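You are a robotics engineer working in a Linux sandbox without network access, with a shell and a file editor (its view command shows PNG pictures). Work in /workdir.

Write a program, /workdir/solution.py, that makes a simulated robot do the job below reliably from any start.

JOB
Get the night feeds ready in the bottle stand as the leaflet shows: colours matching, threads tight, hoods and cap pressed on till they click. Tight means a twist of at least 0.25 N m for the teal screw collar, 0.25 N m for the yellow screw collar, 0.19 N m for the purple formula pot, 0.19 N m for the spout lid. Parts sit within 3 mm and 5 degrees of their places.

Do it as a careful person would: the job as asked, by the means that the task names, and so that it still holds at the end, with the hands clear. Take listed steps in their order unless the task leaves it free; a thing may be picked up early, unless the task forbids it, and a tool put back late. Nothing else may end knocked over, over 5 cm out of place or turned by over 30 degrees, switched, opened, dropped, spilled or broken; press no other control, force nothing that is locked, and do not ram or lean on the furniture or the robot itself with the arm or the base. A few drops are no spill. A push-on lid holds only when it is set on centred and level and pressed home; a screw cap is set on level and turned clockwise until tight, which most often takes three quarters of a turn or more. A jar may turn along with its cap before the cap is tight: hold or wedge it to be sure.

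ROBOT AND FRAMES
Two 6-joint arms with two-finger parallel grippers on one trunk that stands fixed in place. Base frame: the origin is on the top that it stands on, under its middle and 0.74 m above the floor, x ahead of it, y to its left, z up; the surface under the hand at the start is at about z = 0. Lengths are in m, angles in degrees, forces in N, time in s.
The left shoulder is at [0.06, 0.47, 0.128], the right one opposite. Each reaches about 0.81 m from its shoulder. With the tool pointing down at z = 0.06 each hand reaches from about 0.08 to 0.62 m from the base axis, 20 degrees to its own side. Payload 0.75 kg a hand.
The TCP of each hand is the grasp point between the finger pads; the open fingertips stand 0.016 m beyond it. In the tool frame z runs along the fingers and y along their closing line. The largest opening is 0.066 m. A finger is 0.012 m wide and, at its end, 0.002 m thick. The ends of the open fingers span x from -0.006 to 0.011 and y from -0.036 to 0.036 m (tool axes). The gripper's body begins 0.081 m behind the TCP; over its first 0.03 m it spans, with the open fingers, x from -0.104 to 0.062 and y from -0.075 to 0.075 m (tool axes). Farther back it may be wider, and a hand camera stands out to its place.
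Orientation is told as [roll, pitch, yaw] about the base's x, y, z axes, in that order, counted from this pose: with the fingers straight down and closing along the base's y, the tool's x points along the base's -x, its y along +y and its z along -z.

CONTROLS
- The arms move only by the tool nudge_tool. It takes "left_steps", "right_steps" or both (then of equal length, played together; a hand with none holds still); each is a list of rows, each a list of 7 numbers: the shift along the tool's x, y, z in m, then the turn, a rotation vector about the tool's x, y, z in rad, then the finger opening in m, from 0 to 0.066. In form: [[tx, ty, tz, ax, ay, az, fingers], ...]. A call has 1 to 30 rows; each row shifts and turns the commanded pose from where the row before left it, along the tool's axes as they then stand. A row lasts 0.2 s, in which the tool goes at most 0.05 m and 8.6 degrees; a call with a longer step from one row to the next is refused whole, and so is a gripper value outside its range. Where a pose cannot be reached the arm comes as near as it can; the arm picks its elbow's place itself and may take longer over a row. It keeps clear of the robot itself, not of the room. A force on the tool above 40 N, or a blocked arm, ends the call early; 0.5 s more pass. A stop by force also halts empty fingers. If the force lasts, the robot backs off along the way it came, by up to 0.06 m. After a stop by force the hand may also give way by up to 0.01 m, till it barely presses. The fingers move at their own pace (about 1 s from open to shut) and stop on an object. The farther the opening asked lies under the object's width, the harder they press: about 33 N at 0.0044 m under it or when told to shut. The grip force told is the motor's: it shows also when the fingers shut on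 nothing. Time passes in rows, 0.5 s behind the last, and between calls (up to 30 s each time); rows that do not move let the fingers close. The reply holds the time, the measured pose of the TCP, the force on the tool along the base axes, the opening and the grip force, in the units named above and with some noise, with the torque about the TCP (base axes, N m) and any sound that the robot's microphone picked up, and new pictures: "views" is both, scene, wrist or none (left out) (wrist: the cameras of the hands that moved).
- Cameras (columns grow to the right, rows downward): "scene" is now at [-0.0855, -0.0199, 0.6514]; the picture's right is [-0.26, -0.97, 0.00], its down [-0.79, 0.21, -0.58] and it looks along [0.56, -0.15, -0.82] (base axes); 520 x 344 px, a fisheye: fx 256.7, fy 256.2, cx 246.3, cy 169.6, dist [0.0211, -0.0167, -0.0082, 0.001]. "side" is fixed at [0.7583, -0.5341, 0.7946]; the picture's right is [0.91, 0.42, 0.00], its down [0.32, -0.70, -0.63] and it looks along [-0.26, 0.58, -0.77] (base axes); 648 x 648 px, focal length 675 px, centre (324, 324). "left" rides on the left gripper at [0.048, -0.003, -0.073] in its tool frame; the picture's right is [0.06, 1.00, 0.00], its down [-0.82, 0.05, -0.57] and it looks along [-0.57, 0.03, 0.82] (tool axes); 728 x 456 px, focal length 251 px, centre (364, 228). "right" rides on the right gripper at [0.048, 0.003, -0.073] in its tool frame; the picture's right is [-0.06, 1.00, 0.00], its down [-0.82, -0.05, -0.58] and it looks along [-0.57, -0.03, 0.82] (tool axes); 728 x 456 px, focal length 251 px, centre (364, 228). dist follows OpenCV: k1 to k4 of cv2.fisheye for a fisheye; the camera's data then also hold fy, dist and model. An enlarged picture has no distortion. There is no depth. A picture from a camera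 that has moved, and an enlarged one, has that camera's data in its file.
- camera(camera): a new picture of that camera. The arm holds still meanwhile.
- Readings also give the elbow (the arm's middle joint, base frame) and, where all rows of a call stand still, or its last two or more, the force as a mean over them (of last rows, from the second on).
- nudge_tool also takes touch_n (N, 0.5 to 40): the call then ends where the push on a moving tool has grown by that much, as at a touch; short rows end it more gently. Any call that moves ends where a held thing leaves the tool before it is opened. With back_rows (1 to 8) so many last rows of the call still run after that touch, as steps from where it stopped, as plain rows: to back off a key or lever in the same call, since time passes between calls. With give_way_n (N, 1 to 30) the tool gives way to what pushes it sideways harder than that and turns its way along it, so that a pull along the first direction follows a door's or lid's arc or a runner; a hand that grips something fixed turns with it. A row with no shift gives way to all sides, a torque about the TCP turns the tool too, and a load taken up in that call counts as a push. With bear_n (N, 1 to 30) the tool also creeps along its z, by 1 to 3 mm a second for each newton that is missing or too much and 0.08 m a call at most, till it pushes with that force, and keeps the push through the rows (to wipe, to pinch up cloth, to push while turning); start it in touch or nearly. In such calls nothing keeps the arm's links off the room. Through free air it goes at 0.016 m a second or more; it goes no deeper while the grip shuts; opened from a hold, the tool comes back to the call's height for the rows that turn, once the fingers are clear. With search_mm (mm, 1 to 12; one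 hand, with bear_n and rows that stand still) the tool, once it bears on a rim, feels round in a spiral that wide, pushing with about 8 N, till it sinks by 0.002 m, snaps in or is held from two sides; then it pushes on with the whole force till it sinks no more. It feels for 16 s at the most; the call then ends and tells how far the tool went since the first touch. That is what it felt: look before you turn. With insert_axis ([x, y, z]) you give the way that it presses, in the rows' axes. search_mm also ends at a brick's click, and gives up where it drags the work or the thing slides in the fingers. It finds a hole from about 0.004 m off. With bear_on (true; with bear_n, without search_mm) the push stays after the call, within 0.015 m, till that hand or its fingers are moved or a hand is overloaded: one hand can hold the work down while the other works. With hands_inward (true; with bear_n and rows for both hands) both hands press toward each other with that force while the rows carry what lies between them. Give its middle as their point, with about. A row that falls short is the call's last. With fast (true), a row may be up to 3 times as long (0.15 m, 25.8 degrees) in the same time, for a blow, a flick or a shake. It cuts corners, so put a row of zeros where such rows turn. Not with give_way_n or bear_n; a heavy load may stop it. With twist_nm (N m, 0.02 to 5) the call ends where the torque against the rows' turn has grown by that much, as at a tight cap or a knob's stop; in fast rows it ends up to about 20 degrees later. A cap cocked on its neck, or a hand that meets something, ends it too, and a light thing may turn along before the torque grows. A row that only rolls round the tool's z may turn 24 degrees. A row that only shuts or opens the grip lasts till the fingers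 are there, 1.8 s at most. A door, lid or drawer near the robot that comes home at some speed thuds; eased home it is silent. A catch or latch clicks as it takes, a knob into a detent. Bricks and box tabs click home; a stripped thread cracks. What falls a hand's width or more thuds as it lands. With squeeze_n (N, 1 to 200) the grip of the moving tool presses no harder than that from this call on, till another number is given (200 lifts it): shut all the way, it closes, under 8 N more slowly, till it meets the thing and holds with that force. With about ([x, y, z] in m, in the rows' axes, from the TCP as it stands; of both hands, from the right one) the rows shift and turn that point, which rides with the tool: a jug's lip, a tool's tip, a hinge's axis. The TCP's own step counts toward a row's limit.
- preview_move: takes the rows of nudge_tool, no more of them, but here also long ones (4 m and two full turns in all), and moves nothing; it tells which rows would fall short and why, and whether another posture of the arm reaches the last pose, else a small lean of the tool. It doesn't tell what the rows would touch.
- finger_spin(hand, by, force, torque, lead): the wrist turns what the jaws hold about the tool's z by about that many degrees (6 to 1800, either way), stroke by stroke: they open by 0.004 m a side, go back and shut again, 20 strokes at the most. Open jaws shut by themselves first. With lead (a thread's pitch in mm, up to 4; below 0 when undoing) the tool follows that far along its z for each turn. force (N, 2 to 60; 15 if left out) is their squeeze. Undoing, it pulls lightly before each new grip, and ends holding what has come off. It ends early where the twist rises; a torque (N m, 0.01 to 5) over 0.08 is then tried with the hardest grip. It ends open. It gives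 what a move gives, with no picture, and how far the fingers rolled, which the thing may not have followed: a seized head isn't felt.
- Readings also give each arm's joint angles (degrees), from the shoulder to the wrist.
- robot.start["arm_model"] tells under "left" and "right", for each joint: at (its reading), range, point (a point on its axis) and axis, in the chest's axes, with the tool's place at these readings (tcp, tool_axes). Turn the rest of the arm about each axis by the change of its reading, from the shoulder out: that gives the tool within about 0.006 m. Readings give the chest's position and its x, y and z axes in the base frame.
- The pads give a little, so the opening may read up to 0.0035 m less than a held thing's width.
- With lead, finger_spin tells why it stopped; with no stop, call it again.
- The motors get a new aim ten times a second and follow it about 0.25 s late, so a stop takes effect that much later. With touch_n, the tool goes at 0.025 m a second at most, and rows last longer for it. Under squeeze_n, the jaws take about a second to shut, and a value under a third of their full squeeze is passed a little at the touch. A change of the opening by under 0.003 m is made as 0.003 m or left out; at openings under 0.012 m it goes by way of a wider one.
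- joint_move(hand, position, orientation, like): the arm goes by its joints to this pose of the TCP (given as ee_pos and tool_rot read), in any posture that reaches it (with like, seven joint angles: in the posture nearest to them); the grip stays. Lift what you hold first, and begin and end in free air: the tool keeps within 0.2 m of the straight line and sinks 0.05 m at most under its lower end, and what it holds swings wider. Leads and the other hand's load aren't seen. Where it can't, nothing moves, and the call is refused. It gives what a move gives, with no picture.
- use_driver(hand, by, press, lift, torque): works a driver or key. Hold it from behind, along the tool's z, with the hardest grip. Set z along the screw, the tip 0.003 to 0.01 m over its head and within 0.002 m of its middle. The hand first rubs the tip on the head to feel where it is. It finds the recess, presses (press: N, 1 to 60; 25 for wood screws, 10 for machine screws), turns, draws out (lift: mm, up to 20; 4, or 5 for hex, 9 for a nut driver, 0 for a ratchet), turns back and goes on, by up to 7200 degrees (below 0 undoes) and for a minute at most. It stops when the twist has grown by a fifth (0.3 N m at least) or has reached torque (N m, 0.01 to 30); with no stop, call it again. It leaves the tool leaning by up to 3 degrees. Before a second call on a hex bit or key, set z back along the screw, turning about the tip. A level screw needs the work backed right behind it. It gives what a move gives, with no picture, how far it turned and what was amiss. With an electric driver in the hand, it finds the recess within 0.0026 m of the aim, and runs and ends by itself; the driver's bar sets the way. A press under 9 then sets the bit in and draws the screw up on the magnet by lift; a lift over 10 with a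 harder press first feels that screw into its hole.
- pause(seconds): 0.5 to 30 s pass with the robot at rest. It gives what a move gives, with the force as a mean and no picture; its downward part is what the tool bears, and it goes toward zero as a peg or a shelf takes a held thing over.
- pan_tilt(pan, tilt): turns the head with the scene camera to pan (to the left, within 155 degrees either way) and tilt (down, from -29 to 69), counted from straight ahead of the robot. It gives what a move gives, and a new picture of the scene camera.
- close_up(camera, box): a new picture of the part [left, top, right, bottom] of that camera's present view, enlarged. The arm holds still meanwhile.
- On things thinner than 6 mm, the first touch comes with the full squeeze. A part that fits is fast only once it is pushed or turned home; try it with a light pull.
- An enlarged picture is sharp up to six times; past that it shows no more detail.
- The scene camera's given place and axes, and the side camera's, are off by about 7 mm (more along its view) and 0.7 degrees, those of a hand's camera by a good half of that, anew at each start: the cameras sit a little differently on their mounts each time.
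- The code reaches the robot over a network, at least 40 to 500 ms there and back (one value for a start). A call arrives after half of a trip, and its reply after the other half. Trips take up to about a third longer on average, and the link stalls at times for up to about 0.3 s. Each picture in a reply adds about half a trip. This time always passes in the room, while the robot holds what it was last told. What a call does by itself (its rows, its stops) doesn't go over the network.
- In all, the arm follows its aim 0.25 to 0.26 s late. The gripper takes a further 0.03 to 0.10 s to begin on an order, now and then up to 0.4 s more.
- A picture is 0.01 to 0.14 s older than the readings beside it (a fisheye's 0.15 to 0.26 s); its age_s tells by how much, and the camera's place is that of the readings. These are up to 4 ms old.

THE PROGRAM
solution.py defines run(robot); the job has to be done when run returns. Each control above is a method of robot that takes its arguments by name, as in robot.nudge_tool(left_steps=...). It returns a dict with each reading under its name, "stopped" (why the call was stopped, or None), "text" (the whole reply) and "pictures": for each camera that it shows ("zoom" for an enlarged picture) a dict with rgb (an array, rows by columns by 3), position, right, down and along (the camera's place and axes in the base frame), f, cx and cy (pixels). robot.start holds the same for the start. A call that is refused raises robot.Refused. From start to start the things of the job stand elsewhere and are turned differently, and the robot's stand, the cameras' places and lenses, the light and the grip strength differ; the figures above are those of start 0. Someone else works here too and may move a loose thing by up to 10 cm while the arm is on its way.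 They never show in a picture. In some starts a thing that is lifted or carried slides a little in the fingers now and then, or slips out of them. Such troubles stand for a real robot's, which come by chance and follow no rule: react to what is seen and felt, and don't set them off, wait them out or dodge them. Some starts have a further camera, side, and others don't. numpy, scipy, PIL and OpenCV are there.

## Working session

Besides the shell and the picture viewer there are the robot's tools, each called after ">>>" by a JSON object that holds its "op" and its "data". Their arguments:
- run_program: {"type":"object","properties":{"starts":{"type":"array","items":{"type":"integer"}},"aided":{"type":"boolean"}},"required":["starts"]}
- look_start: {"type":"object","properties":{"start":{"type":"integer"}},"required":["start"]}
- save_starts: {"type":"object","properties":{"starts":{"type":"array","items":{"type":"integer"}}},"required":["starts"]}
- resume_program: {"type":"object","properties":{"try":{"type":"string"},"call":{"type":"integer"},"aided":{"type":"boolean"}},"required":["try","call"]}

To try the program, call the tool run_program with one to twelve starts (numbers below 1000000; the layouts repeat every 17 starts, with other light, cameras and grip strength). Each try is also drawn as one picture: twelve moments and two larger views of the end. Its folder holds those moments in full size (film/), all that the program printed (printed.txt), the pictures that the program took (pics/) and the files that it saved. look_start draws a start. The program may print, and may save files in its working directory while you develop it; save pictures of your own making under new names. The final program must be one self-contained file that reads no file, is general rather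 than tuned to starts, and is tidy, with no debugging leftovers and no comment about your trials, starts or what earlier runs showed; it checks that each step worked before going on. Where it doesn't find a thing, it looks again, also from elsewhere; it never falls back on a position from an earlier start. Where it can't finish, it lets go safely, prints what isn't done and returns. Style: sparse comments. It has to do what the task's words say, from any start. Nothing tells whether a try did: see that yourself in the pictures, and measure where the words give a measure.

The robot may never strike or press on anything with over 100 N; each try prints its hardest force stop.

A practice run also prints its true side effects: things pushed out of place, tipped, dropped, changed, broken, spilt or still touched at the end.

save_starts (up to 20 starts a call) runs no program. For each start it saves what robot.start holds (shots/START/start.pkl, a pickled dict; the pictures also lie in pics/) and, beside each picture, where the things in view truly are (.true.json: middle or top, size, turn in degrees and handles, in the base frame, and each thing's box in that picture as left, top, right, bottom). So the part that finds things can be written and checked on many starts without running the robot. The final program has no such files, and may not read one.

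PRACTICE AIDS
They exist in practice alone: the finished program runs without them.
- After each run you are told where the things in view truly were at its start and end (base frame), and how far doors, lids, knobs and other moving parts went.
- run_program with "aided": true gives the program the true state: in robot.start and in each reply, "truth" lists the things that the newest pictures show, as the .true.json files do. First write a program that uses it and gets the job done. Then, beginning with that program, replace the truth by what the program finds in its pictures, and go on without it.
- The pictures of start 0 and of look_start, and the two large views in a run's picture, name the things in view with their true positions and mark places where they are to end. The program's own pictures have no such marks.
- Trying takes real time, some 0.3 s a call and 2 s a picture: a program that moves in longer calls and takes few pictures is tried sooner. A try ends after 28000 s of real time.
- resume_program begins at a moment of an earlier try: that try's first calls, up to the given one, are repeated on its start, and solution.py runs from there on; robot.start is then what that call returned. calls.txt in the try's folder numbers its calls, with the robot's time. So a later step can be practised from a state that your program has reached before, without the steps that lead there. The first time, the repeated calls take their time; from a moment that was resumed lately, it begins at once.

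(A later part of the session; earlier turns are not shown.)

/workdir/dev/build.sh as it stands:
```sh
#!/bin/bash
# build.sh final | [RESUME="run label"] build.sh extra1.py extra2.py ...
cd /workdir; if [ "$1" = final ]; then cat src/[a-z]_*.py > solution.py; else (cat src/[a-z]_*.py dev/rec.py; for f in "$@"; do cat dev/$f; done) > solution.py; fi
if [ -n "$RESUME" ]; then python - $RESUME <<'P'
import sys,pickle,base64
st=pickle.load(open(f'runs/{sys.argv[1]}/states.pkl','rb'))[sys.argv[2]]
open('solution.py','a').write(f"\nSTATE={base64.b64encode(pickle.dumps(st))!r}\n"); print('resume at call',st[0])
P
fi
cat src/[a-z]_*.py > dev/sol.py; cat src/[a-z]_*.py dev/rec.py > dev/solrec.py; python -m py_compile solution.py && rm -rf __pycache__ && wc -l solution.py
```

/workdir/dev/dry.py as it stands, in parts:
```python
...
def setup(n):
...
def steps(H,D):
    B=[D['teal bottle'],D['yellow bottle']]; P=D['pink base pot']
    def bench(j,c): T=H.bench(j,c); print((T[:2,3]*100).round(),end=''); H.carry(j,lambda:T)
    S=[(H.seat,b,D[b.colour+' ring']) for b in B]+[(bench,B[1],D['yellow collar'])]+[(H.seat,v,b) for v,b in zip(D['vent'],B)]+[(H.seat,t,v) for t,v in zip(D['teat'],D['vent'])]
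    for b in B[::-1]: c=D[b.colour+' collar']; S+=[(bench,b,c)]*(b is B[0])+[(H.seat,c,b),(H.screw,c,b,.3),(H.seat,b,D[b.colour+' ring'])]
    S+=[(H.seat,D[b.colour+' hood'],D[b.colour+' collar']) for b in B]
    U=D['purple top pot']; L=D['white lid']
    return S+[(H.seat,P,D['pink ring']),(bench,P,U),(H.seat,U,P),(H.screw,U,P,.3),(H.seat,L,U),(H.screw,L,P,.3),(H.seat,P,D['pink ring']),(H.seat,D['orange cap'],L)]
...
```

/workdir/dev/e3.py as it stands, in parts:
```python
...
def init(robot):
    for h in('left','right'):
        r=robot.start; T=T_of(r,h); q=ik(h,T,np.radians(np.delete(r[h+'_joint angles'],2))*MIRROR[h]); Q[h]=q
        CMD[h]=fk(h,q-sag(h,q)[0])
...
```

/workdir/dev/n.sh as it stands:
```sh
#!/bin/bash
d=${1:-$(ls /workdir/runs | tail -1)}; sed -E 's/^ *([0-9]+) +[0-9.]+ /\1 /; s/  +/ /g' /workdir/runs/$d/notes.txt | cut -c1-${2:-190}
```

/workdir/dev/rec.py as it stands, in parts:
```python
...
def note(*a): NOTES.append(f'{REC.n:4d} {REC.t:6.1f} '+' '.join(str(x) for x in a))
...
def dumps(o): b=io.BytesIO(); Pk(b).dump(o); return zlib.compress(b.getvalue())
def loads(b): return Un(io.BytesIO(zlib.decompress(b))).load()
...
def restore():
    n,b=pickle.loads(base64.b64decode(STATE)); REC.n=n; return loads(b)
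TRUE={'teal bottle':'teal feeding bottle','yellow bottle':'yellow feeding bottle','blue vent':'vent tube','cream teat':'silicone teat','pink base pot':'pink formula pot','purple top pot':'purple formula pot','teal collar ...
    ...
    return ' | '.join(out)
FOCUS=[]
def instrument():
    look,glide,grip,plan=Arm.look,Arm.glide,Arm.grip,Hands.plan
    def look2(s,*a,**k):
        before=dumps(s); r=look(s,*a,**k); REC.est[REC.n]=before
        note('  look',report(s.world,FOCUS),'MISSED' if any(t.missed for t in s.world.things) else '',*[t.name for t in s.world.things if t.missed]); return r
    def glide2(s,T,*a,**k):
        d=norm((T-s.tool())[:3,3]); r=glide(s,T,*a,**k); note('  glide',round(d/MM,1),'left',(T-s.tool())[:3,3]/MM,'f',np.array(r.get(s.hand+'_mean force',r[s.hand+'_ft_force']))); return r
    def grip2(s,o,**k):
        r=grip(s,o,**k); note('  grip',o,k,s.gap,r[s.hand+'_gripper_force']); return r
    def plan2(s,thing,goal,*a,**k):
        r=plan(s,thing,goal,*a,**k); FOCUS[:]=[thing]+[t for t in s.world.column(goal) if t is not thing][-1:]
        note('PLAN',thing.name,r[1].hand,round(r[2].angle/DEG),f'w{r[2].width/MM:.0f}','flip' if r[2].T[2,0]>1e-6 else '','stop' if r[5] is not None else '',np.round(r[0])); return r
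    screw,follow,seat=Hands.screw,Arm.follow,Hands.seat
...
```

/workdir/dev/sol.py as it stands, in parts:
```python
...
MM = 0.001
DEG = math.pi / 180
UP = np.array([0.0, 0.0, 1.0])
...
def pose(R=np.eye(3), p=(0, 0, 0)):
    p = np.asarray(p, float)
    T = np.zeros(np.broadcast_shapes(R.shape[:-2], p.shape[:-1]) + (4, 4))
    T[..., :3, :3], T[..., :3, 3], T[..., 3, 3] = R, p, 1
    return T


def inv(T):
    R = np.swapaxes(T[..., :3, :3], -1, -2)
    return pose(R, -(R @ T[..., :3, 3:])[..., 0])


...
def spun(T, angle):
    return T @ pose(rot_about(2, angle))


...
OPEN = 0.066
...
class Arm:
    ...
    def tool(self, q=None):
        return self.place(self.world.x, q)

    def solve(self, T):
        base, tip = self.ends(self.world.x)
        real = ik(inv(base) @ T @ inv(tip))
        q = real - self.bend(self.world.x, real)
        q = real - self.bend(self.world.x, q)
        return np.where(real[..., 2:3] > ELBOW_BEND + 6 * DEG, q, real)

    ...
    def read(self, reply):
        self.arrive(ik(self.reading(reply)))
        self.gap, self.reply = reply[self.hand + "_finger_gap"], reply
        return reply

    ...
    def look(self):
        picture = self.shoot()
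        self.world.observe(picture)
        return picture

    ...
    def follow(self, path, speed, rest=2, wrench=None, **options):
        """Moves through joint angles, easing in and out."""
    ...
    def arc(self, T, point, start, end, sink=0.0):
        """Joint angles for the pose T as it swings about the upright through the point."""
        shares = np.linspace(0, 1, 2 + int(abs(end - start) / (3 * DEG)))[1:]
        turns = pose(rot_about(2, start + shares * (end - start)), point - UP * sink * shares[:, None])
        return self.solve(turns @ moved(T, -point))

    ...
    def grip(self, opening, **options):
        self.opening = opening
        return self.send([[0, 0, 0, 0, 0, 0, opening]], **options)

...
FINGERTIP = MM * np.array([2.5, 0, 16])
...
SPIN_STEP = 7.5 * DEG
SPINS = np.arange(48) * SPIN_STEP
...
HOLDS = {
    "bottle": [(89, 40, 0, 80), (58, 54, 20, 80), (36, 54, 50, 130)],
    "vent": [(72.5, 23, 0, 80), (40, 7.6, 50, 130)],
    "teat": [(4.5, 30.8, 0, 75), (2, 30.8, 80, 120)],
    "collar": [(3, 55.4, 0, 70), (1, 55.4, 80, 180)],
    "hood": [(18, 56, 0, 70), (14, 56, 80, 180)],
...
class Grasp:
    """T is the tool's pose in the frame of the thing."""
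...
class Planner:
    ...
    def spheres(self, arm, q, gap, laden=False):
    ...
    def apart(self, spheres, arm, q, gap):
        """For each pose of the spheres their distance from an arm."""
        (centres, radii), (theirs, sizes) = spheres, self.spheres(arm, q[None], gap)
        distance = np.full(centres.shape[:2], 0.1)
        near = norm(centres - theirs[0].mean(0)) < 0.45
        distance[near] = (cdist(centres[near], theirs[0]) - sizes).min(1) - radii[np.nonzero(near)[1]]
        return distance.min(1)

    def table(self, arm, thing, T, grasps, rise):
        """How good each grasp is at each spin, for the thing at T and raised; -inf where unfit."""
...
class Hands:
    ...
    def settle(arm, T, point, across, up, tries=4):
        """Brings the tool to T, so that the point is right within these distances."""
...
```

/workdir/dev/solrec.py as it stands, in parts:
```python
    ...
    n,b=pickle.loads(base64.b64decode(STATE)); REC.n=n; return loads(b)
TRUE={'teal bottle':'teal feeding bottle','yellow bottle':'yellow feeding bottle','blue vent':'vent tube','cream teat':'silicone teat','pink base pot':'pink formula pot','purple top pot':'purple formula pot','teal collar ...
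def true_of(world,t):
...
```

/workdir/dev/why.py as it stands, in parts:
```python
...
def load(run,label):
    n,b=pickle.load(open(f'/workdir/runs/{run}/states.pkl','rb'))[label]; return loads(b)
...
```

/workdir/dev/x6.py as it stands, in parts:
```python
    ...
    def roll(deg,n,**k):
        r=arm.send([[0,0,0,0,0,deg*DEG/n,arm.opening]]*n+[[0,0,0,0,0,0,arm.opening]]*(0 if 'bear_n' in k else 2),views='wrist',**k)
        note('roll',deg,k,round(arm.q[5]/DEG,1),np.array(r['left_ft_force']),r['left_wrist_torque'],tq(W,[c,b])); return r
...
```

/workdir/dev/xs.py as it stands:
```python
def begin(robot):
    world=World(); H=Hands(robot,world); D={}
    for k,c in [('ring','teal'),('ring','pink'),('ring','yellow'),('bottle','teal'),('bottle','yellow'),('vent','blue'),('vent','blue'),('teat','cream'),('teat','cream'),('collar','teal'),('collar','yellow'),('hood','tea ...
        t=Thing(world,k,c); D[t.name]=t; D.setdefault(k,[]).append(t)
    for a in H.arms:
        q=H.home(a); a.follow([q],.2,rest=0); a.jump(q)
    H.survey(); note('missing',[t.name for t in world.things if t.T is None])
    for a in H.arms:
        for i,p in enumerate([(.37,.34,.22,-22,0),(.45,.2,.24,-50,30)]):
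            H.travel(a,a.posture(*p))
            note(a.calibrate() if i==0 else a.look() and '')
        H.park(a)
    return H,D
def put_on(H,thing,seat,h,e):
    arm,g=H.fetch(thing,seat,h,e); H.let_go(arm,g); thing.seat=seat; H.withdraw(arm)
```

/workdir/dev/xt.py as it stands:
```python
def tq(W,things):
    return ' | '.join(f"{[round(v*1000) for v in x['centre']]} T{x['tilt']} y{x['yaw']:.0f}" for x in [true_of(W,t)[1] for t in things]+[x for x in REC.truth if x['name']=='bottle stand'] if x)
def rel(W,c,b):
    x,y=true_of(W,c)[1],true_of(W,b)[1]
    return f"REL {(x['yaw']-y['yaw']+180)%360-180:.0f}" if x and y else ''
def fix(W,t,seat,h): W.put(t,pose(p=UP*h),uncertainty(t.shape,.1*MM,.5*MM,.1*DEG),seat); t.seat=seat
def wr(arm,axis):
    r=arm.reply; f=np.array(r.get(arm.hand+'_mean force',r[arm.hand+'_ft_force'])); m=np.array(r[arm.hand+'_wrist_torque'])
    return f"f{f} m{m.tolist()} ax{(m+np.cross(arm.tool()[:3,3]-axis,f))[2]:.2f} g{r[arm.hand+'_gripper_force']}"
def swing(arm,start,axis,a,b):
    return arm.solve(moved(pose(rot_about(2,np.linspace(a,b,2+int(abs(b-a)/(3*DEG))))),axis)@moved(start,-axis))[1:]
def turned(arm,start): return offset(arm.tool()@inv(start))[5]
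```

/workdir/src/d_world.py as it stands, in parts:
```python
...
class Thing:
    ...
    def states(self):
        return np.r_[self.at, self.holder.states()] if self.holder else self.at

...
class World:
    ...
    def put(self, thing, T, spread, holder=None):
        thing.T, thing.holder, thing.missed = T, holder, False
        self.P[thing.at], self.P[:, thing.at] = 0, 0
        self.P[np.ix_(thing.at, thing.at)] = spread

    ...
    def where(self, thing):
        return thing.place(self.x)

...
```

```bash
cd /workdir && dev/n.sh 022_start0 230 | awk '/SCREW/{p=1} p' | head -90
```

```text
213 SCREW yellow collar 32.0 [('left', 60, 217), ('right', 35, 82)] 90
215 look collar s0.83/81 t0.3 true[384, 4, 103] err[-2.8 -6.7 0.6] T0 y-38 | bottle s0.85/152 t0.3 true[384, 4, 50] err[-2.4 -6.2 0.2] T0 y-45 
216 glide 31.4 left [-1.9 -2.5 3.2] f [-8.6 6.5 2.4]
217 look collar s0.84/95 t0.4 true[384, 4, 103] err[-2.8 -6.7 0.6] T0 y-38 | bottle s0.86/186 t0.3 true[384, 4, 50] err[-2.4 -6.2 0.2] T0 y-45 
218 trim [-1.9 -2.3 2.9] [-0.5 -0.3 -0.1] -> [-1.6 -1.3 1.0] [0.0 -0.2 -0.0] [-1 0 0 -1 1 1]
219 glide 31.3 left [-1.4 -1.9 1.5] f [-9.0 7.2 2.5]
220 look collar s0.85/93 t0.4 true[384, 4, 103] err[-2.8 -6.7 0.5] T0 y-38 | bottle s0.85/218 t0.3 true[384, 4, 50] err[-2.4 -6.2 0.2] T0 y-45 
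221 trim [-1.4 -1.5 1.4] [-0.5 0.2 0.1] -> [-0.4 -1.4 1.3] [-0.5 0.3 0.3] [-1 0 0 -1 1 1]
222 trim [-0.4 -1.4 1.3] [-0.5 0.3 0.3] -> [-0.3 -1.3 1.1] [-0.5 0.3 0.4] [-1 0 0 -1 1 1]
223 trim [-0.3 -1.3 1.1] [-0.5 0.3 0.4] -> [-0.3 -1.1 0.9] [-0.5 0.4 0.3] [-1 0 0 -1 1 1]
224 grip 0.0 {'squeeze_n': 200} 0.0511 32.6
225 look collar s0.85/98 t0.8 true[383, 4, 104] err[-1.8 -6.8 -0.5] T0 y-37 | bottle s0.85/218 t0.6 true[384, 3, 50] err[-2.6 -5.5 0.2] T0 y-45 
227 look collar s0.81/111 t0.6 true[383, 3, 104] err[-2.1 -6.6 -0.4] T0 y-37 | bottle s0.80/110 t0.4 true[383, 3, 50] err[-1.9 -6.1 0.2] T0 y-45 
228 glide 28.8 left [0.7 -0.5 1.1] f [1.5 0.9 3.8]
229 look collar s0.83/138 t0.6 true[383, 3, 104] err[-2.1 -6.7 -0.5] T0 y-37 | bottle s0.80/119 t0.4 true[383, 3, 50] err[-2.0 -6.3 0.2] T0 y-45 
230 glide 28.9 left [-2.5 0.9 0.5] f [-8.6 -9.1 -0.8]
231 look collar s0.64/176 t0.5 true[383, 3, 104] err[-2.2 -6.7 -0.5] T0 y-37 | bottle s0.82/132 t0.4 true[383, 3, 50] err[-2.1 -6.3 0.2] T0 y-45 
232 trim [-2.1 1.7 0.7] [0.3 0.3 0.2] -> [-1.8 -0.8 -0.2] [-0.1 0.2 0.1] [ 1 0 0 1 -1 -1]
233 trim [-1.8 -0.8 -0.2] [-0.1 0.2 0.1] -> [-0.1 0.9 0.7] [0.4 -0.0 -0.4] [ 0 0 0 1 1 -1]
234 grip 0.0 {'squeeze_n': 200} 0.0544 32.7
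236 stroke -90 off [-4.6 1.7 -1.0] f [-2.8 -10.3 5.7] [0.13, 0.09, 0.04] [-0.25, -0.15, 0.15] 0.0544
238 grip 0.066 {} 0.0659 0.1
240 look collar s0.66/173 t0.3 true[382, 2, 103] err[-2.5 -6.3 -0.0] T0 y-128 | bottle s0.83/130 t0.4 true[382, 2, 50] err[-2.8 -6.2 0.4] T0 y-45 
241 trim [0.3 1.1 1.7] [0.4 0.0 0.1] -> [-2.4 -0.4 1.0] [-0.4 0.3 0.2] [-1 0 0 1 -1 -1]
242 trim [-2.4 -0.4 1.0] [-0.4 0.3 0.2] -> [-1.3 -0.1 1.0] [-0.2 0.1 -0.2] [ 0 0 0 1 1 -1]
243 grip 0.0 {'squeeze_n': 200} 0.0544 33.5
245 stroke -90 off [-4.2 -0.2 -0.7] f [-1.2 -7.5 4.2] [0.14, -0.04, 0.06] [-0.04, -0.14, 0.21] 0.0544
247 grip 0.066 {} 0.0659 0.0
249 look collar s0.65/175 t0.2 true[381, 1, 103] err[-2.4 -6.1 -0.7] T1 y142 | bottle s0.82/124 t0.2 true[381, 1, 51] err[-2.5 -6.0 -0.5] T1 y-45 
250 trim [0.4 0.2 2.1] [0.1 -0.0 0.1] -> [0.1 -0.2 2.3] [0.5 0.1 -0.1] [ 0 0 -1 -1 1 1]
251 trim [0.1 -0.2 2.3] [0.5 0.1 -0.1] -> [-0.4 0.2 1.1] [0.6 0.3 -0.3] [ 0 0 -1 -1 1 1]
252 grip 0.0 {'squeeze_n': 200} 0.0544 32.8
254 stroke -91 off [-4.4 0.3 -0.9] f [-1.5 -8.1 4.9] [-0.06, -0.11, 0.13] [0.09, 0.03, 0.16] 0.0544
256 grip 0.066 {} 0.0659 0.0
258 look collar s0.67/172 t0.2 true[379, 0, 102] err[-1.8 -6.2 -0.3] T1 y51 | bottle s0.83/136 t0.2 true[380, 1, 51] err[-2.8 -7.0 -0.4] T1 y-45 
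259 trim [0.8 1.5 1.2] [0.3 -0.2 -0.0] -> [-1.2 -0.8 -0.2] [-0.1 0.2 -0.0] [ 0 0 0 1 -1 -1]
260 grip 0.0 {'squeeze_n': 200} 0.0544 32.9
262 stroke -91 off [-3.9 0.4 -1.1] f [0.2 -4.6 5.0] [0.03, -0.15, 0.02] [0.02, 0.04, 0.19] 0.0544
264 grip 0.066 {} 0.0659 0.1
266 look collar s0.64/173 t0.3 true[379, 0, 101] err[-2.5 -6.6 0.0] T1 y-39 | bottle s0.82/135 t0.3 true[379, 0, 51] err[-2.3 -6.4 -0.2] T1 y-46 
267 grip 0.0 {'squeeze_n': 200} 0.0544 32.8
269 stroke -91 off [-3.8 0.7 -1.3] f [0.1 -4.6 4.8] [0.08, -0.11, 0.01] [-0.02, 0.05, 0.18] 0.0544
271 grip 0.066 {} 0.0659 0.1
273 look collar s0.63/173 t0.5 true[378, -1, 100] err[-2.2 -6.2 0.3] T1 y-130 | bottle s0.83/137 t0.5 true[379, 0, 51] err[-2.9 -7.0 -0.2] T1 y-46 MISSED yellow ring
274 grip 0.0 {'squeeze_n': 200} 0.0544 32.4
276 stroke -91 off [-3.8 1.0 -1.7] f [-1.6 -8.3 4.3] [-0.05, -0.1, 0.01] [0.02, -0.08, 0.18] 0.0544
278 grip 0.066 {} 0.0659 0.1
280 look collar s0.64/170 t0.5 true[378, -1, 100] err[-2.2 -6.2 -0.2] T1 y140 | bottle s0.81/145 t0.5 true[379, 0, 51] err[-2.9 -7.0 -0.0] T1 y-46 MISSED yellow ring
281 trim [1.1 1.8 2.3] [0.1 -0.1 0.2] -> [-0.2 -0.4 1.5] [-0.1 0.1 0.3] [ 0 0 -1 1 -1 -1]
282 grip 0.0 {'squeeze_n': 200} 0.0544 33.2
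284 stroke -91 off [-3.5 0.5 -1.0] f [-1.6 -8.8 4.7] [-0.28, -0.14, 0.05] [0.41, 0.19, 0.12] 0.0544
286 grip 0.066 {} 0.0659 0.0
288 look collar s0.69/170 t0.6 true[378, -1, 99] err[-2.4 -6.3 -0.2] T1 y49 | bottle s0.82/146 t0.6 true[379, 0, 51] err[-2.9 -7.2 -0.3] T1 y-46 MISSED yellow ring
289 trim [1.5 1.9 2.1] [0.2 -0.0 0.2] -> [0.4 -0.6 0.2] [-0.2 0.1 0.3] [ 0 0 -1 1 -1 1]
290 grip 0.0 {'squeeze_n': 200} 0.0547 32.8
292 stroke -91 off [-3.4 0.8 -0.9] f [-1.0 -8.0 4.4] [-0.18, -0.16, -0.09] [0.3, 0.05, 0.27] 0.0544
294 grip 0.066 {} 0.0655 0.1
296 look collar s0.68/170 t0.7 true[378, -1, 98] err[-2.3 -6.2 0.1] T2 y-41 | bottle s0.81/146 t0.7 true[379, 0, 51] err[-2.8 -7.0 -0.3] T2 y-46 MISSED yellow ring
297 trim [2.0 1.7 1.3] [0.3 0.1 0.3] -> [-0.5 -1.0 0.4] [-0.2 0.4 0.7] [ 0 0 0 1 -1 1]
298 grip 0.0 {'squeeze_n': 200} 0.0544 33.4
300 stroke -91 off [8.6 -4.1 2.4] f [3.0 -6.8 6.2] [-0.09, -0.22, -0.32] [0.15, 0.14, 0.42] 0.032
301 TEXT stopped in row 3 (right hand): the held thing left the tool; the commanded pose is now the measured one ['stopped in row 3 (right hand): the held thing left the tool; the commanded pose is now the measured one']
302 grip 0.066 {} 0.0655 0.0
304 look collar s0.77/155 t0.9 true[361, -11, 99] err[-0.9 -4.9 -0.4] T3 y-55 | bottle s0.79/90 t0.9 true[363, -9, 51] err[-2.4 -6.4 0.3] T3 y-48 MISSED yellow ring
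305 trim [-0.2 -1.6 -12.2] [-0.7 0.4 0.4] -> [-0.5 -2.4 -12.1] [-0.7 0.6 -0.2] [ 0 1 0 -1 1 -1]
306 trim [-0.5 -2.4 -12.1] [-0.7 0.6 -0.2] -> [0.3 -2.2 -11.0] [-0.5 0.5 -0.7] [ 0 1 0 -1 1 -1]
307 trim [0.3 -2.2 -11.0] [-0.5 0.5 -0.7] -> [0.4 -1.6 -10.2] [-0.2 0.6 -0.9] [ 0 1 0 -1 1 1]
308 grip 0.0 {'squeeze_n': 200} 0.0479 32.7
308 Traceback (most recent call last):
 File "solution.py", line 1641, in run
 try: main(REC)
 ~~~~^^^^^
 File "solution.py", line 1687, in main
 if k>=k0: snap(f's{k}',(H,D,k)); f(*a)
 ~^^^^
 File "solution.py", line 1681, in screw
 def screw(c,j,tw): H.screw(c,j,tw); note('SCREWED',c.fast,c.T[:3,3]/MM)
 ~~~~~~~^^^^^^^^
 File "solution.py", line 1621, in screw2
 note('SCREW',cap.name,np.round(r[0]),[(x[0].hand,round(x[1].angle/DEG),round(x[2]/DEG)) for x in r[1:3] if x],round(r[3]/DEG)); return screw(s,cap,jar,*a,**k)
 ~~~~~^^^^^^^^^^^^^^^^^^
 File "solution.py", line 1534, in screw
 self.close_on(arm, cap, HARDEST)
 ~~~~~~~~~~~~~^^^^^^^^^^^^^^^^^^^
 File "solution.py", line 1385, in close_on
 raise Setback(f"the fingers did not close on the {thing.name}")
<run_path>.Setback: the fingers did not close on the yellow collar
```

```bash
cd /workdir/dev && cat > pair3.py <<'E'
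from dry import *
def pairing(self, jar, jar_pose, cap, cap_pose, angles):
    holds = [Grasp(low * MM, width * MM, angle * DEG, f) for low, width, _, _ in HOLDS[jar.kind]
             if width == 54 and low < jar.shape.height / MM - 18 for angle in (50, 60, 70, 80) for f in (0,)]
    low, width, _, _ = HOLDS[cap.kind][0]
    turns = [Grasp(low * MM, width * MM, angle * DEG, 0) for angle in angles]
    best = (-np.inf, None, None, 0,0,0)
    for holder, turner in (self.arms, self.arms[::-1]):
        holding, turning = self.table(holder, jar, jar_pose, holds, 0), self.table(turner, cap, cap_pose, turns, 0)
        if turning.max()<=0: continue
        hands = [self.spheres(turner, turner.solve(spun(cap_pose, SPINS[row > 0]) @ grasp.T), OPEN) for grasp, row in zip(turns, turning)]
        for i, j in zip(*np.unravel_index(np.argsort(-holding, None)[:40], holding.shape)):
            if holding[i, j] < 5: break
            q = holder.solve(spun(jar_pose, SPINS[j]) @ holds[i].T)
            for grasp, row, hand in zip(turns, turning.copy(), hands):
                if row.max()<=0: continue
                row[row > 0] = np.minimum(row[row > 0], self.apart(hand, holder, q, OPEN) / MM - 6)
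                worst = row
                for steps in range(1, 33):
                    worst = np.minimum(worst, np.roll(row, steps))
                    merit = min(worst.max(), 12) + 0.5 * holding[i, j] + 6 * math.log(steps)
                    if worst.max() > 4 and steps > 3 and merit > best[0]:
                        best = (merit, (holder, holds[i], SPINS[j]), (turner, grasp, SPINS[worst.argmax()]), steps * SPIN_STEP,worst.max(),holding[i,j])
    return best
n=int(sys.argv[1]); world,H,D=setup(n)
def stack(b):
    v,t=D['vent'][b.colour=='yellow'],D['teat'][b.colour=='yellow']
    world.put(b,world.where(D[b.colour+' ring']),0); world.put(v,pose(p=UP*.0315),0,b); world.put(t,pose(p=UP*.071),0,v)
for c in ('teal','yellow'): stack(D[c+' bottle'])
def show(jar,cap):
    print(jar.name,cap.name)
    for x in (.36,.38,.40,.42):
        for y in (-.14,-.1,-.06,-.02,.02,.06,.1,.14):
            T=pose(p=(x,y,0)); world.put(jar,T,0); r=pairing(H.planner,jar,T,cap,world.where(cap),(0,))
            print(f"{r[1][0].hand[0]}{r[1][1].angle/DEG:.0f}z{(r[1][1].T@np.r_[FINGERTIP,1])[2]/MM:.0f} {r[3]/DEG:3.0f} {r[4]:2.0f}/{r[5]:2.0f}" if r[1] else '       -        ',end='|')
        print()
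b=D['yellow bottle']; c=D['yellow collar']; world.put(c,pose(p=UP*.094),0,b); show(b,c)
stack(b); c2=D['teal collar']; world.put(c2,pose(p=UP*.088),0,D['teal bottle'])
for k in ('teal','yellow'): world.put(D[k+' hood'],pose(p=UP*.0114),0,D[k+' collar'])
P,U,L=D['pink base pot'],D['purple top pot'],D['white lid']
world.put(U,pose(p=UP*.039),0,P); show(P,U); world.put(L,pose(p=UP*.047),0,U); show(P,L)
E
(python pair3.py 0 > d1.txt & python pair3.py 16 > d2.txt; wait); cat d1.txt d2.txt
```

```text
yellow bottle yellow collar
       -        |       -        |l70z40  45 11/ 8|       -        |       -        |r80z63  52  8/ 7|       -        |       -        |
       -        |       -        |l70z40  45 11/10|       -        |       -        |       -        |       -        |       -        |
       -        |       -        |       -        |       -        |       -        |       -        |       -        |       -        |
       -        |       -        |       -        |       -        |       -        |       -        |       -        |       -        |
pink base pot purple top pot
       -        |       -        |       -        |       -        |       -        |       -        |       -        |       -        |
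       -        |       -        |       -        |       -        |       -        |       -        |       -        |       -        |
       -        |       -        |       -        |       -        |       -        |       -        |       -        |       -        |
       -        |       -        |       -        |       -        |       -        |       -        |       -        |       -        |
pink base pot white lid
       -        |       -        |       -        |       -        |       -        |       -        |       -        |       -        |
       -        |       -        |       -        |       -        |       -        |       -        |       -        |       -        |
       -        |       -        |       -        |       -        |       -        |       -        |       -        |       -        |
       -        |       -        |       -        |       -        |       -        |       -        |       -        |       -        |
yellow bottle yellow collar
       -        |       -        |l80z63  52  8/ 7|       -        |       -        |r70z40  45 11/ 8|       -        |       -        |
       -        |       -        |       -        |       -        |       -        |r70z40  45 11/ 9|       -        |       -        |
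       -        |       -        |       -        |       -        |       -        |       -        |       -        |       -        |
       -        |       -        |       -        |       -        |       -        |       -        |       -        |       -        |
pink base pot purple top pot
       -        |       -        |       -        |       -        |       -        |       -        |       -        |       -        |
       -        |       -        |       -        |       -        |       -        |       -        |       -        |       -        |
       -        |       -        |       -        |       -        |       -        |       -        |       -        |       -        |
       -        |       -        |       -        |       -        |       -        |       -        |       -        |       -        |
pink base pot white lid
       -        |       -        |       -        |       -        |       -        |       -        |       -        |       -        |
       -        |       -        |       -        |       -        |       -        |       -        |       -        |       -        |
       -        |       -        |       -        |       -        |       -        |       -        |       -        |       -        |
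       -        |       -        |       -        |       -        |       -        |       -        |       -        |       -        |
```

```bash
cd /workdir && python - <<'E'
s=open('dev/build.sh').read()
s=s.replace("""st=pickle.load(open(f'runs/{sys.argv[1]}/states.pkl','rb'))[sys.argv[2]]""","""l=sys.argv[2]
st=(int(l)-1,pickle.load(open(f'runs/{sys.argv[1]}/est.pkl','rb'))[int(l)]) if l.isdigit() else pickle.load(open(f'runs/{sys.argv[1]}/states.pkl','rb'))[l]""")
open('dev/build.sh','w').write(s)
s=open('dev/rec.py').read()
s=s.replace("before=dumps(s);","s.H=HH[0] if HH else None; before=dumps(s);").replace("FOCUS=[]\n","FOCUS=[]; HH=[]\n").replace("def instrument():\n","def instrument():\n    init=Hands.__init__\n    def init2(s,*a): init(s,*a); HH[:]=[s]\n    Hands.__init__=init2\n")
s=s.replace("REC.n=n; return loads(b)","REC.n=n; o=loads(b); HH[:]=[x for x in (list(o) if isinstance(o,tuple) else [o,getattr(o,'H',None),getattr(o,'hands',None)]) if isinstance(x,Hands)][:1]; return o")
open('dev/rec.py','w').write(s)
E
cat > dev/y2.py <<'E'
def main(robot):
    arm=restore(); W=arm.world; D={t.name:t for t in W.things}; cap,jar=D['yellow collar'],D['yellow bottle']; holder=jar.holder
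    FOCUS[:]=[]; grasp=arm.grasp; swing=90*DEG
    arm.look(); rel0=inv(W.where(cap))@arm.tool()@inv(grasp.T); spin=math.atan2(rel0[1,0],rel0[0,0])
    def info(tag):
        axis=W.where(cap)[:3,3]; r=arm.reply; holder.read(r); arm.look()
        c=inv(arm.tool()@inv(grasp.T))@W.where(cap)
        note(tag,rel(W,cap,jar),'in hand',c[:3,3]/MM,round(arm.gap/MM,1),'T',wr(arm,axis),'H',wr(holder,axis),tq(W,[cap,jar]))
    for total,first in ((70,70),(75,0)):
        Hands.settle(arm,spun(W.where(cap),spin)@grasp.T,arm.tool()[:3,3],1.2*MM,1.2*MM,3)
        arm.grip(0.0,squeeze_n=200); start,axis=arm.tool(),W.where(cap)[:3,3]; a=0; info('gripped')
        while a<total:
            b=a+(first if a==0 and first else 5)
            arm.follow(arm.arc(start,axis,-a*DEG,-b*DEG,0),.08,rest=3,wrench=np.r_[-4*UP,0,0,0]); a=b; info(f'{a} {turned(arm,start)/DEG:.0f}')
            if arm.gap<.05: return
        t=-turned(arm,start); arm.follow([arm.q],.03); arm.grip(OPEN)
        holder.read(arm.follow(arm.arc(spun(W.where(cap),spin)@grasp.T,axis,-t,0),.12)); arm.look()
E
RESUME="022_start0 288" dev/build.sh xs.py xt.py y2.py
```

```text
resume at call 287
1692 solution.py
```

>>> {"op": "resume_program", "data": {"try": "022_start0", "call": 287, "aided": true}}

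```text
start 0: the program ran to its end; ended at 622 s after 49 calls; force stops 0; side effects: feed yellow bottle is still touched; feed yellow collar is still touched; picture: runs/023_start0/film.png
truly, at the start (base frame, m): bottle stand middle [0.509, 0.038, 0.018], turned 88.0 degrees; teal feeding bottle middle [0.453, -0.326, 0.054], turned 90.0 degrees; vent tube middle [0.609, -0.247, 0.045], turned 0.0 degrees; silicone teat middle [0.531, -0.247, 0.024], turned 0.0 degrees; yellow feeding bottle middle [0.369, -0.22, 0.05], turned -65.0 degrees; vent tube middle [0.627, -0.145, 0.021], turned 16.0 degrees; silicone teat middle [0.458, -0.191, 0.024], turned -10.0 degrees; pink formula pot middle [0.57, -0.327, 0.025], turned 90.0 degrees; teal screw collar middle [0.606, 0.25, 0.014], turned 0.0 degrees; teal bottle hood middle [0.45, 0.25, 0.031], turned 0.0 degrees; yellow screw collar middle [0.606, 0.33, 0.014], turned 0.0 degrees; yellow bottle hood middle [0.45, 0.33, 0.031], turned 0.0 degrees; purple formula pot middle [0.458, 0.41, 0.029], turned 90.0 degrees; spout lid middle [0.567, 0.41, 0.023], turned 90.0 degrees; spout cap middle [0.528, 0.29, 0.012], turned 0.0 degrees; night feed leaflet middle [0.177, 0.04, 0.133], turned 87.0 degrees
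truly, at the end (base frame, m): bottle stand middle [0.509, 0.038, 0.018], turned 88.0 degrees; teal feeding bottle middle [0.507, -0.047, 0.062], turned 113.0 degrees; vent tube middle [0.506, -0.048, 0.085], turned 23.0 degrees; silicone teat middle [0.507, -0.047, 0.134], turned 59.0 degrees; yellow feeding bottle middle [0.381, 0.002, 0.051], turned -46.0 degrees; vent tube middle [0.38, 0.001, 0.074], turned 154.0 degrees; silicone teat middle [0.378, -0.002, 0.123], turned -1.0 degrees; pink formula pot middle [0.57, -0.327, 0.025], turned 90.0 degrees; teal screw collar middle [0.606, 0.25, 0.014], turned 0.0 degrees; teal bottle hood middle [0.45, 0.25, 0.031], turned 0.0 degrees; yellow screw collar middle [0.38, 0.0, 0.099], turned -52.0 degrees; yellow bottle hood middle [0.45, 0.33, 0.031], turned 0.0 degrees; purple formula pot middle [0.458, 0.41, 0.029], turned 90.0 degrees; spout lid middle [0.567, 0.41, 0.023], turned 90.0 degrees; spout cap middle [0.528, 0.29, 0.012], turned 0.0 degrees; silicone mat middle [0.509, 0.038, 0.002], turned 88.0 degrees
```

```bash
cd /workdir && dev/n.sh "" 260 | grep -v -E "look|stroke"
```

```text
289 trim [1.5 1.9 2.1] [0.2 -0.0 0.0] -> [-1.2 -0.4 1.2] [-0.1 0.3 0.6] [ 0 0 -1 1 -1 1]
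290 trim [-1.2 -0.4 1.2] [-0.1 0.3 0.6] -> [-0.5 1.1 1.9] [0.3 0.2 0.3] [ 0 0 -1 -1 1 1]
291 trim [-0.5 1.1 1.9] [0.3 0.2 0.3] -> [0.3 -0.0 -0.5] [0.1 -0.1 0.2] [ 0 0 -1 1 1 1]
292 grip 0.0 {'squeeze_n': 200} 0.0547 33.1
293 gripped REL 95 in hand [1.1 -0.2 -0.2] 54.7 T f[-1.7 -1.9 -0.4] m[-0.25, -0.01, -0.05] ax-0.06 g33.1 H f[-0.4 -0.2 0.2] m[0.07, -0.15, -0.01] ax-0.01 g33.0 [378, -1, 99] T1 y49 | [379, -1, 51] T1 y-46 | [509, 38, 18] T0 y88
295 70 -71 REL 25 in hand [2.1 -0.1 -0.1] 54.4 T f[-2.6 -8.2 4.2] m[0.31, 0.19, 0.22] ax0.25 g32.6 H f[-0.7 -0.1 0.4] m[-0.25, -0.17, 0.1] ax0.10 g33.3 [377, -2, 98] T2 y-21 | [378, -1, 51] T2 y-46 | [509, 38, 18] T0 y88
297 grip 0.066 {} 0.0655 0.2
300 trim [1.1 1.3 1.6] [0.2 -0.3 0.2] -> [0.3 -0.2 0.9] [0.1 -0.1 0.2] [ 0 0 -1 1 -1 -1]
301 grip 0.0 {'squeeze_n': 200} 0.0547 33.7
302 gripped REL 25 in hand [0.4 -0.2 0.8] 54.7 T f[1.5 1.8 -0.6] m[-0.25, 0.22, 0.0] ax0.01 g33.7 H f[-0.2 -0.0 0.1] m[0.04, -0.18, -0.04] ax-0.04 g32.6 [378, -1, 99] T2 y-21 | [379, 0, 51] T2 y-46 | [509, 38, 18] T0 y88
304 5 -4 REL 21 in hand [0.5 -0.3 0.9] 54.7 T f[8.7 9.7 2.8] m[0.11, 0.42, 0.18] ax0.21 g33.4 H f[-0.6 -1.6 -0.4] m[0.04, -0.24, -0.07] ax-0.07 g32.9 [378, -2, 98] T3 y-25 | [379, 0, 51] T2 y-46 | [509, 38, 18] T0 y88
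306 10 -10 REL 15 in hand [0.4 -0.2 0.9] 54.7 T f[8.5 8.4 3.1] m[0.1, 0.48, 0.16] ax0.18 g33.2 H f[-0.7 -1.6 -0.1] m[-0.05, -0.29, -0.01] ax-0.01 g33.1 [377, -2, 98] T3 y-31 | [379, -1, 51] T3 y-46 | [509, 38, 18] T0 y88
308 15 -15 REL 10 in hand [0.5 -0.2 0.8] 54.4 T f[8.3 9.0 2.8] m[0.1, 0.42, 0.14] ax0.16 g33.4 H f[-0.7 -1.5 0.0] m[0.03, -0.3, -0.03] ax-0.03 g32.4 [377, -2, 98] T3 y-36 | [379, -1, 51] T3 y-46 | [509, 38, 18] T0 y88
310 20 -19 REL 5 in hand [0.8 -0.1 0.7] 54.4 T f[8.3 8.6 2.7] m[0.13, 0.37, 0.26] ax0.27 g32.6 H f[-0.8 -0.6 -0.1] m[-0.11, -0.29, -0.16] ax-0.16 g32.3 [376, -2, 98] T3 y-41 | [378, -1, 51] T3 y-46 | [509, 38, 18] T0 y88
312 25 -24 REL 1 in hand [0.7 -0.1 0.7] 54.4 T f[7.7 7.3 2.9] m[0.0, 0.25, 0.45] ax0.46 g33.2 H f[-0.2 -0.5 0.1] m[-0.12, -0.22, -0.27] ax-0.27 g32.6 [376, -2, 98] T3 y-45 | [378, -1, 51] T3 y-46 | [509, 38, 18] T0 y88
314 30 -28 REL -3 in hand [0.4 -0.2 0.9] 54.7 T f[7.1 6.5 3.3] m[-0.01, 0.22, 0.87] ax0.87 g32.8 H f[0.2 -0.3 -0.0] m[-0.19, -0.16, -0.64] ax-0.64 g32.2 [375, -2, 98] T3 y-49 | [377, -1, 51] T3 y-46 | [509, 38, 18] T0 y88
316 35 -34 REL -3 in hand [-0.5 0.1 1.5] 54.7 T f[7.1 6.5 3.0] m[-0.19, 0.13, 0.74] ax0.74 g32.3 H f[0.1 -0.1 0.0] m[-0.08, -0.13, -0.68] ax-0.68 g33.1 [374, -2, 98] T3 y-50 | [376, -1, 51] T3 y-47 | [509, 38, 18] T0 y88
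318 40 -39 REL -3 in hand [-0.5 0.1 1.7] 54.7 T f[6.1 6.6 1.8] m[-0.07, -0.02, 0.57] ax0.57 g33.6 H f[0.1 -0.3 -0.2] m[0.06, -0.19, -0.58] ax-0.58 g32.9 [374, -2, 98] T3 y-50 | [376, -1, 51] T3 y-47 | [509, 38, 18] T0 y88
320 45 -44 REL -4 in hand [-2.2 0.2 1.5] 53.6 T f[6.8 8.5 2.7] m[-0.14, -0.03, 0.4] ax0.40 g30.0 H f[-0.1 -0.7 0.1] m[0.09, -0.11, -0.44] ax-0.44 g33.1 [374, -3, 98] T3 y-50 | [376, -2, 51] T3 y-46 | [509, 38, 18] T0 y88
322 50 -49 REL -4 in hand [-3.6 0.1 1.7] 53.3 T f[-1.0 -5.4 3.6] m[0.12, -0.16, 0.54] ax0.55 g28.0 H f[-0.6 -0.6 -0.1] m[-0.01, -0.12, -0.57] ax-0.57 g32.5 [372, -4, 98] T3 y-51 | [374, -2, 51] T3 y-47 | [509, 38, 18] T0 y88
324 55 -54 REL -5 in hand [-3.3 -0.2 1.7] 53.3 T f[-2.4 -8.1 3.7] m[-0.08, -0.17, 0.83] ax0.84 g29.3 H f[-0.6 -0.6 0.1] m[0.0, -0.03, -0.73] ax-0.73 g32.5 [372, -3, 98] T3 y-52 | [374, -2, 51] T3 y-47 | [509, 38, 18] T0 y88
326 60 -59 REL -6 in hand [-4.8 -0.2 1.6] 53.6 T f[-2.2 -7.7 4.2] m[-0.03, -0.08, 0.86] ax0.86 g29.2 H f[-0.5 -0.9 -0.1] m[-0.01, -0.09, -0.79] ax-0.79 g33.1 [371, -4, 99] T3 y-53 | [373, -3, 51] T3 y-47 | [509, 38, 18] T0 y88
328 65 -64 REL -6 in hand [-7.1 -0.1 1.4] 53.3 T f[-0.9 -5.9 2.5] m[0.06, -0.12, 0.46] ax0.45 g28.4 H f[-1.2 -1.4 -0.0] m[0.14, -0.09, -0.58] ax-0.58 g32.8 [369, -6, 99] T3 y-53 | [371, -4, 51] T3 y-47 | [509, 38, 18] T0 y88
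330 70 -70 REL -6 in hand [-10.0 0.4 1.3] 52.2 T f[-0.2 -5.6 2.9] m[0.16, -0.02, 0.64] ax0.61 g32.0 H f[-1.5 -1.7 0.4] m[0.07, -0.09, -0.5] ax-0.50 g33.1 [369, -7, 99] T4 y-53 | [371, -5, 51] T4 y-47 | [509, 38, 18] T0 y88
332 75 -75 REL -6 in hand [-12.4 0.6 1.4] 51.5 T f[0.4 -6.5 2.9] m[0.17, -0.04, 0.73] ax0.68 g30.4 H f[-1.9 -1.9 -0.1] m[0.05, -0.12, -0.54] ax-0.53 g33.0 [367, -7, 99] T4 y-54 | [369, -5, 51] T4 y-48 | [509, 38, 18] T0 y88
334 grip 0.066 {} 0.0655 0.0
```

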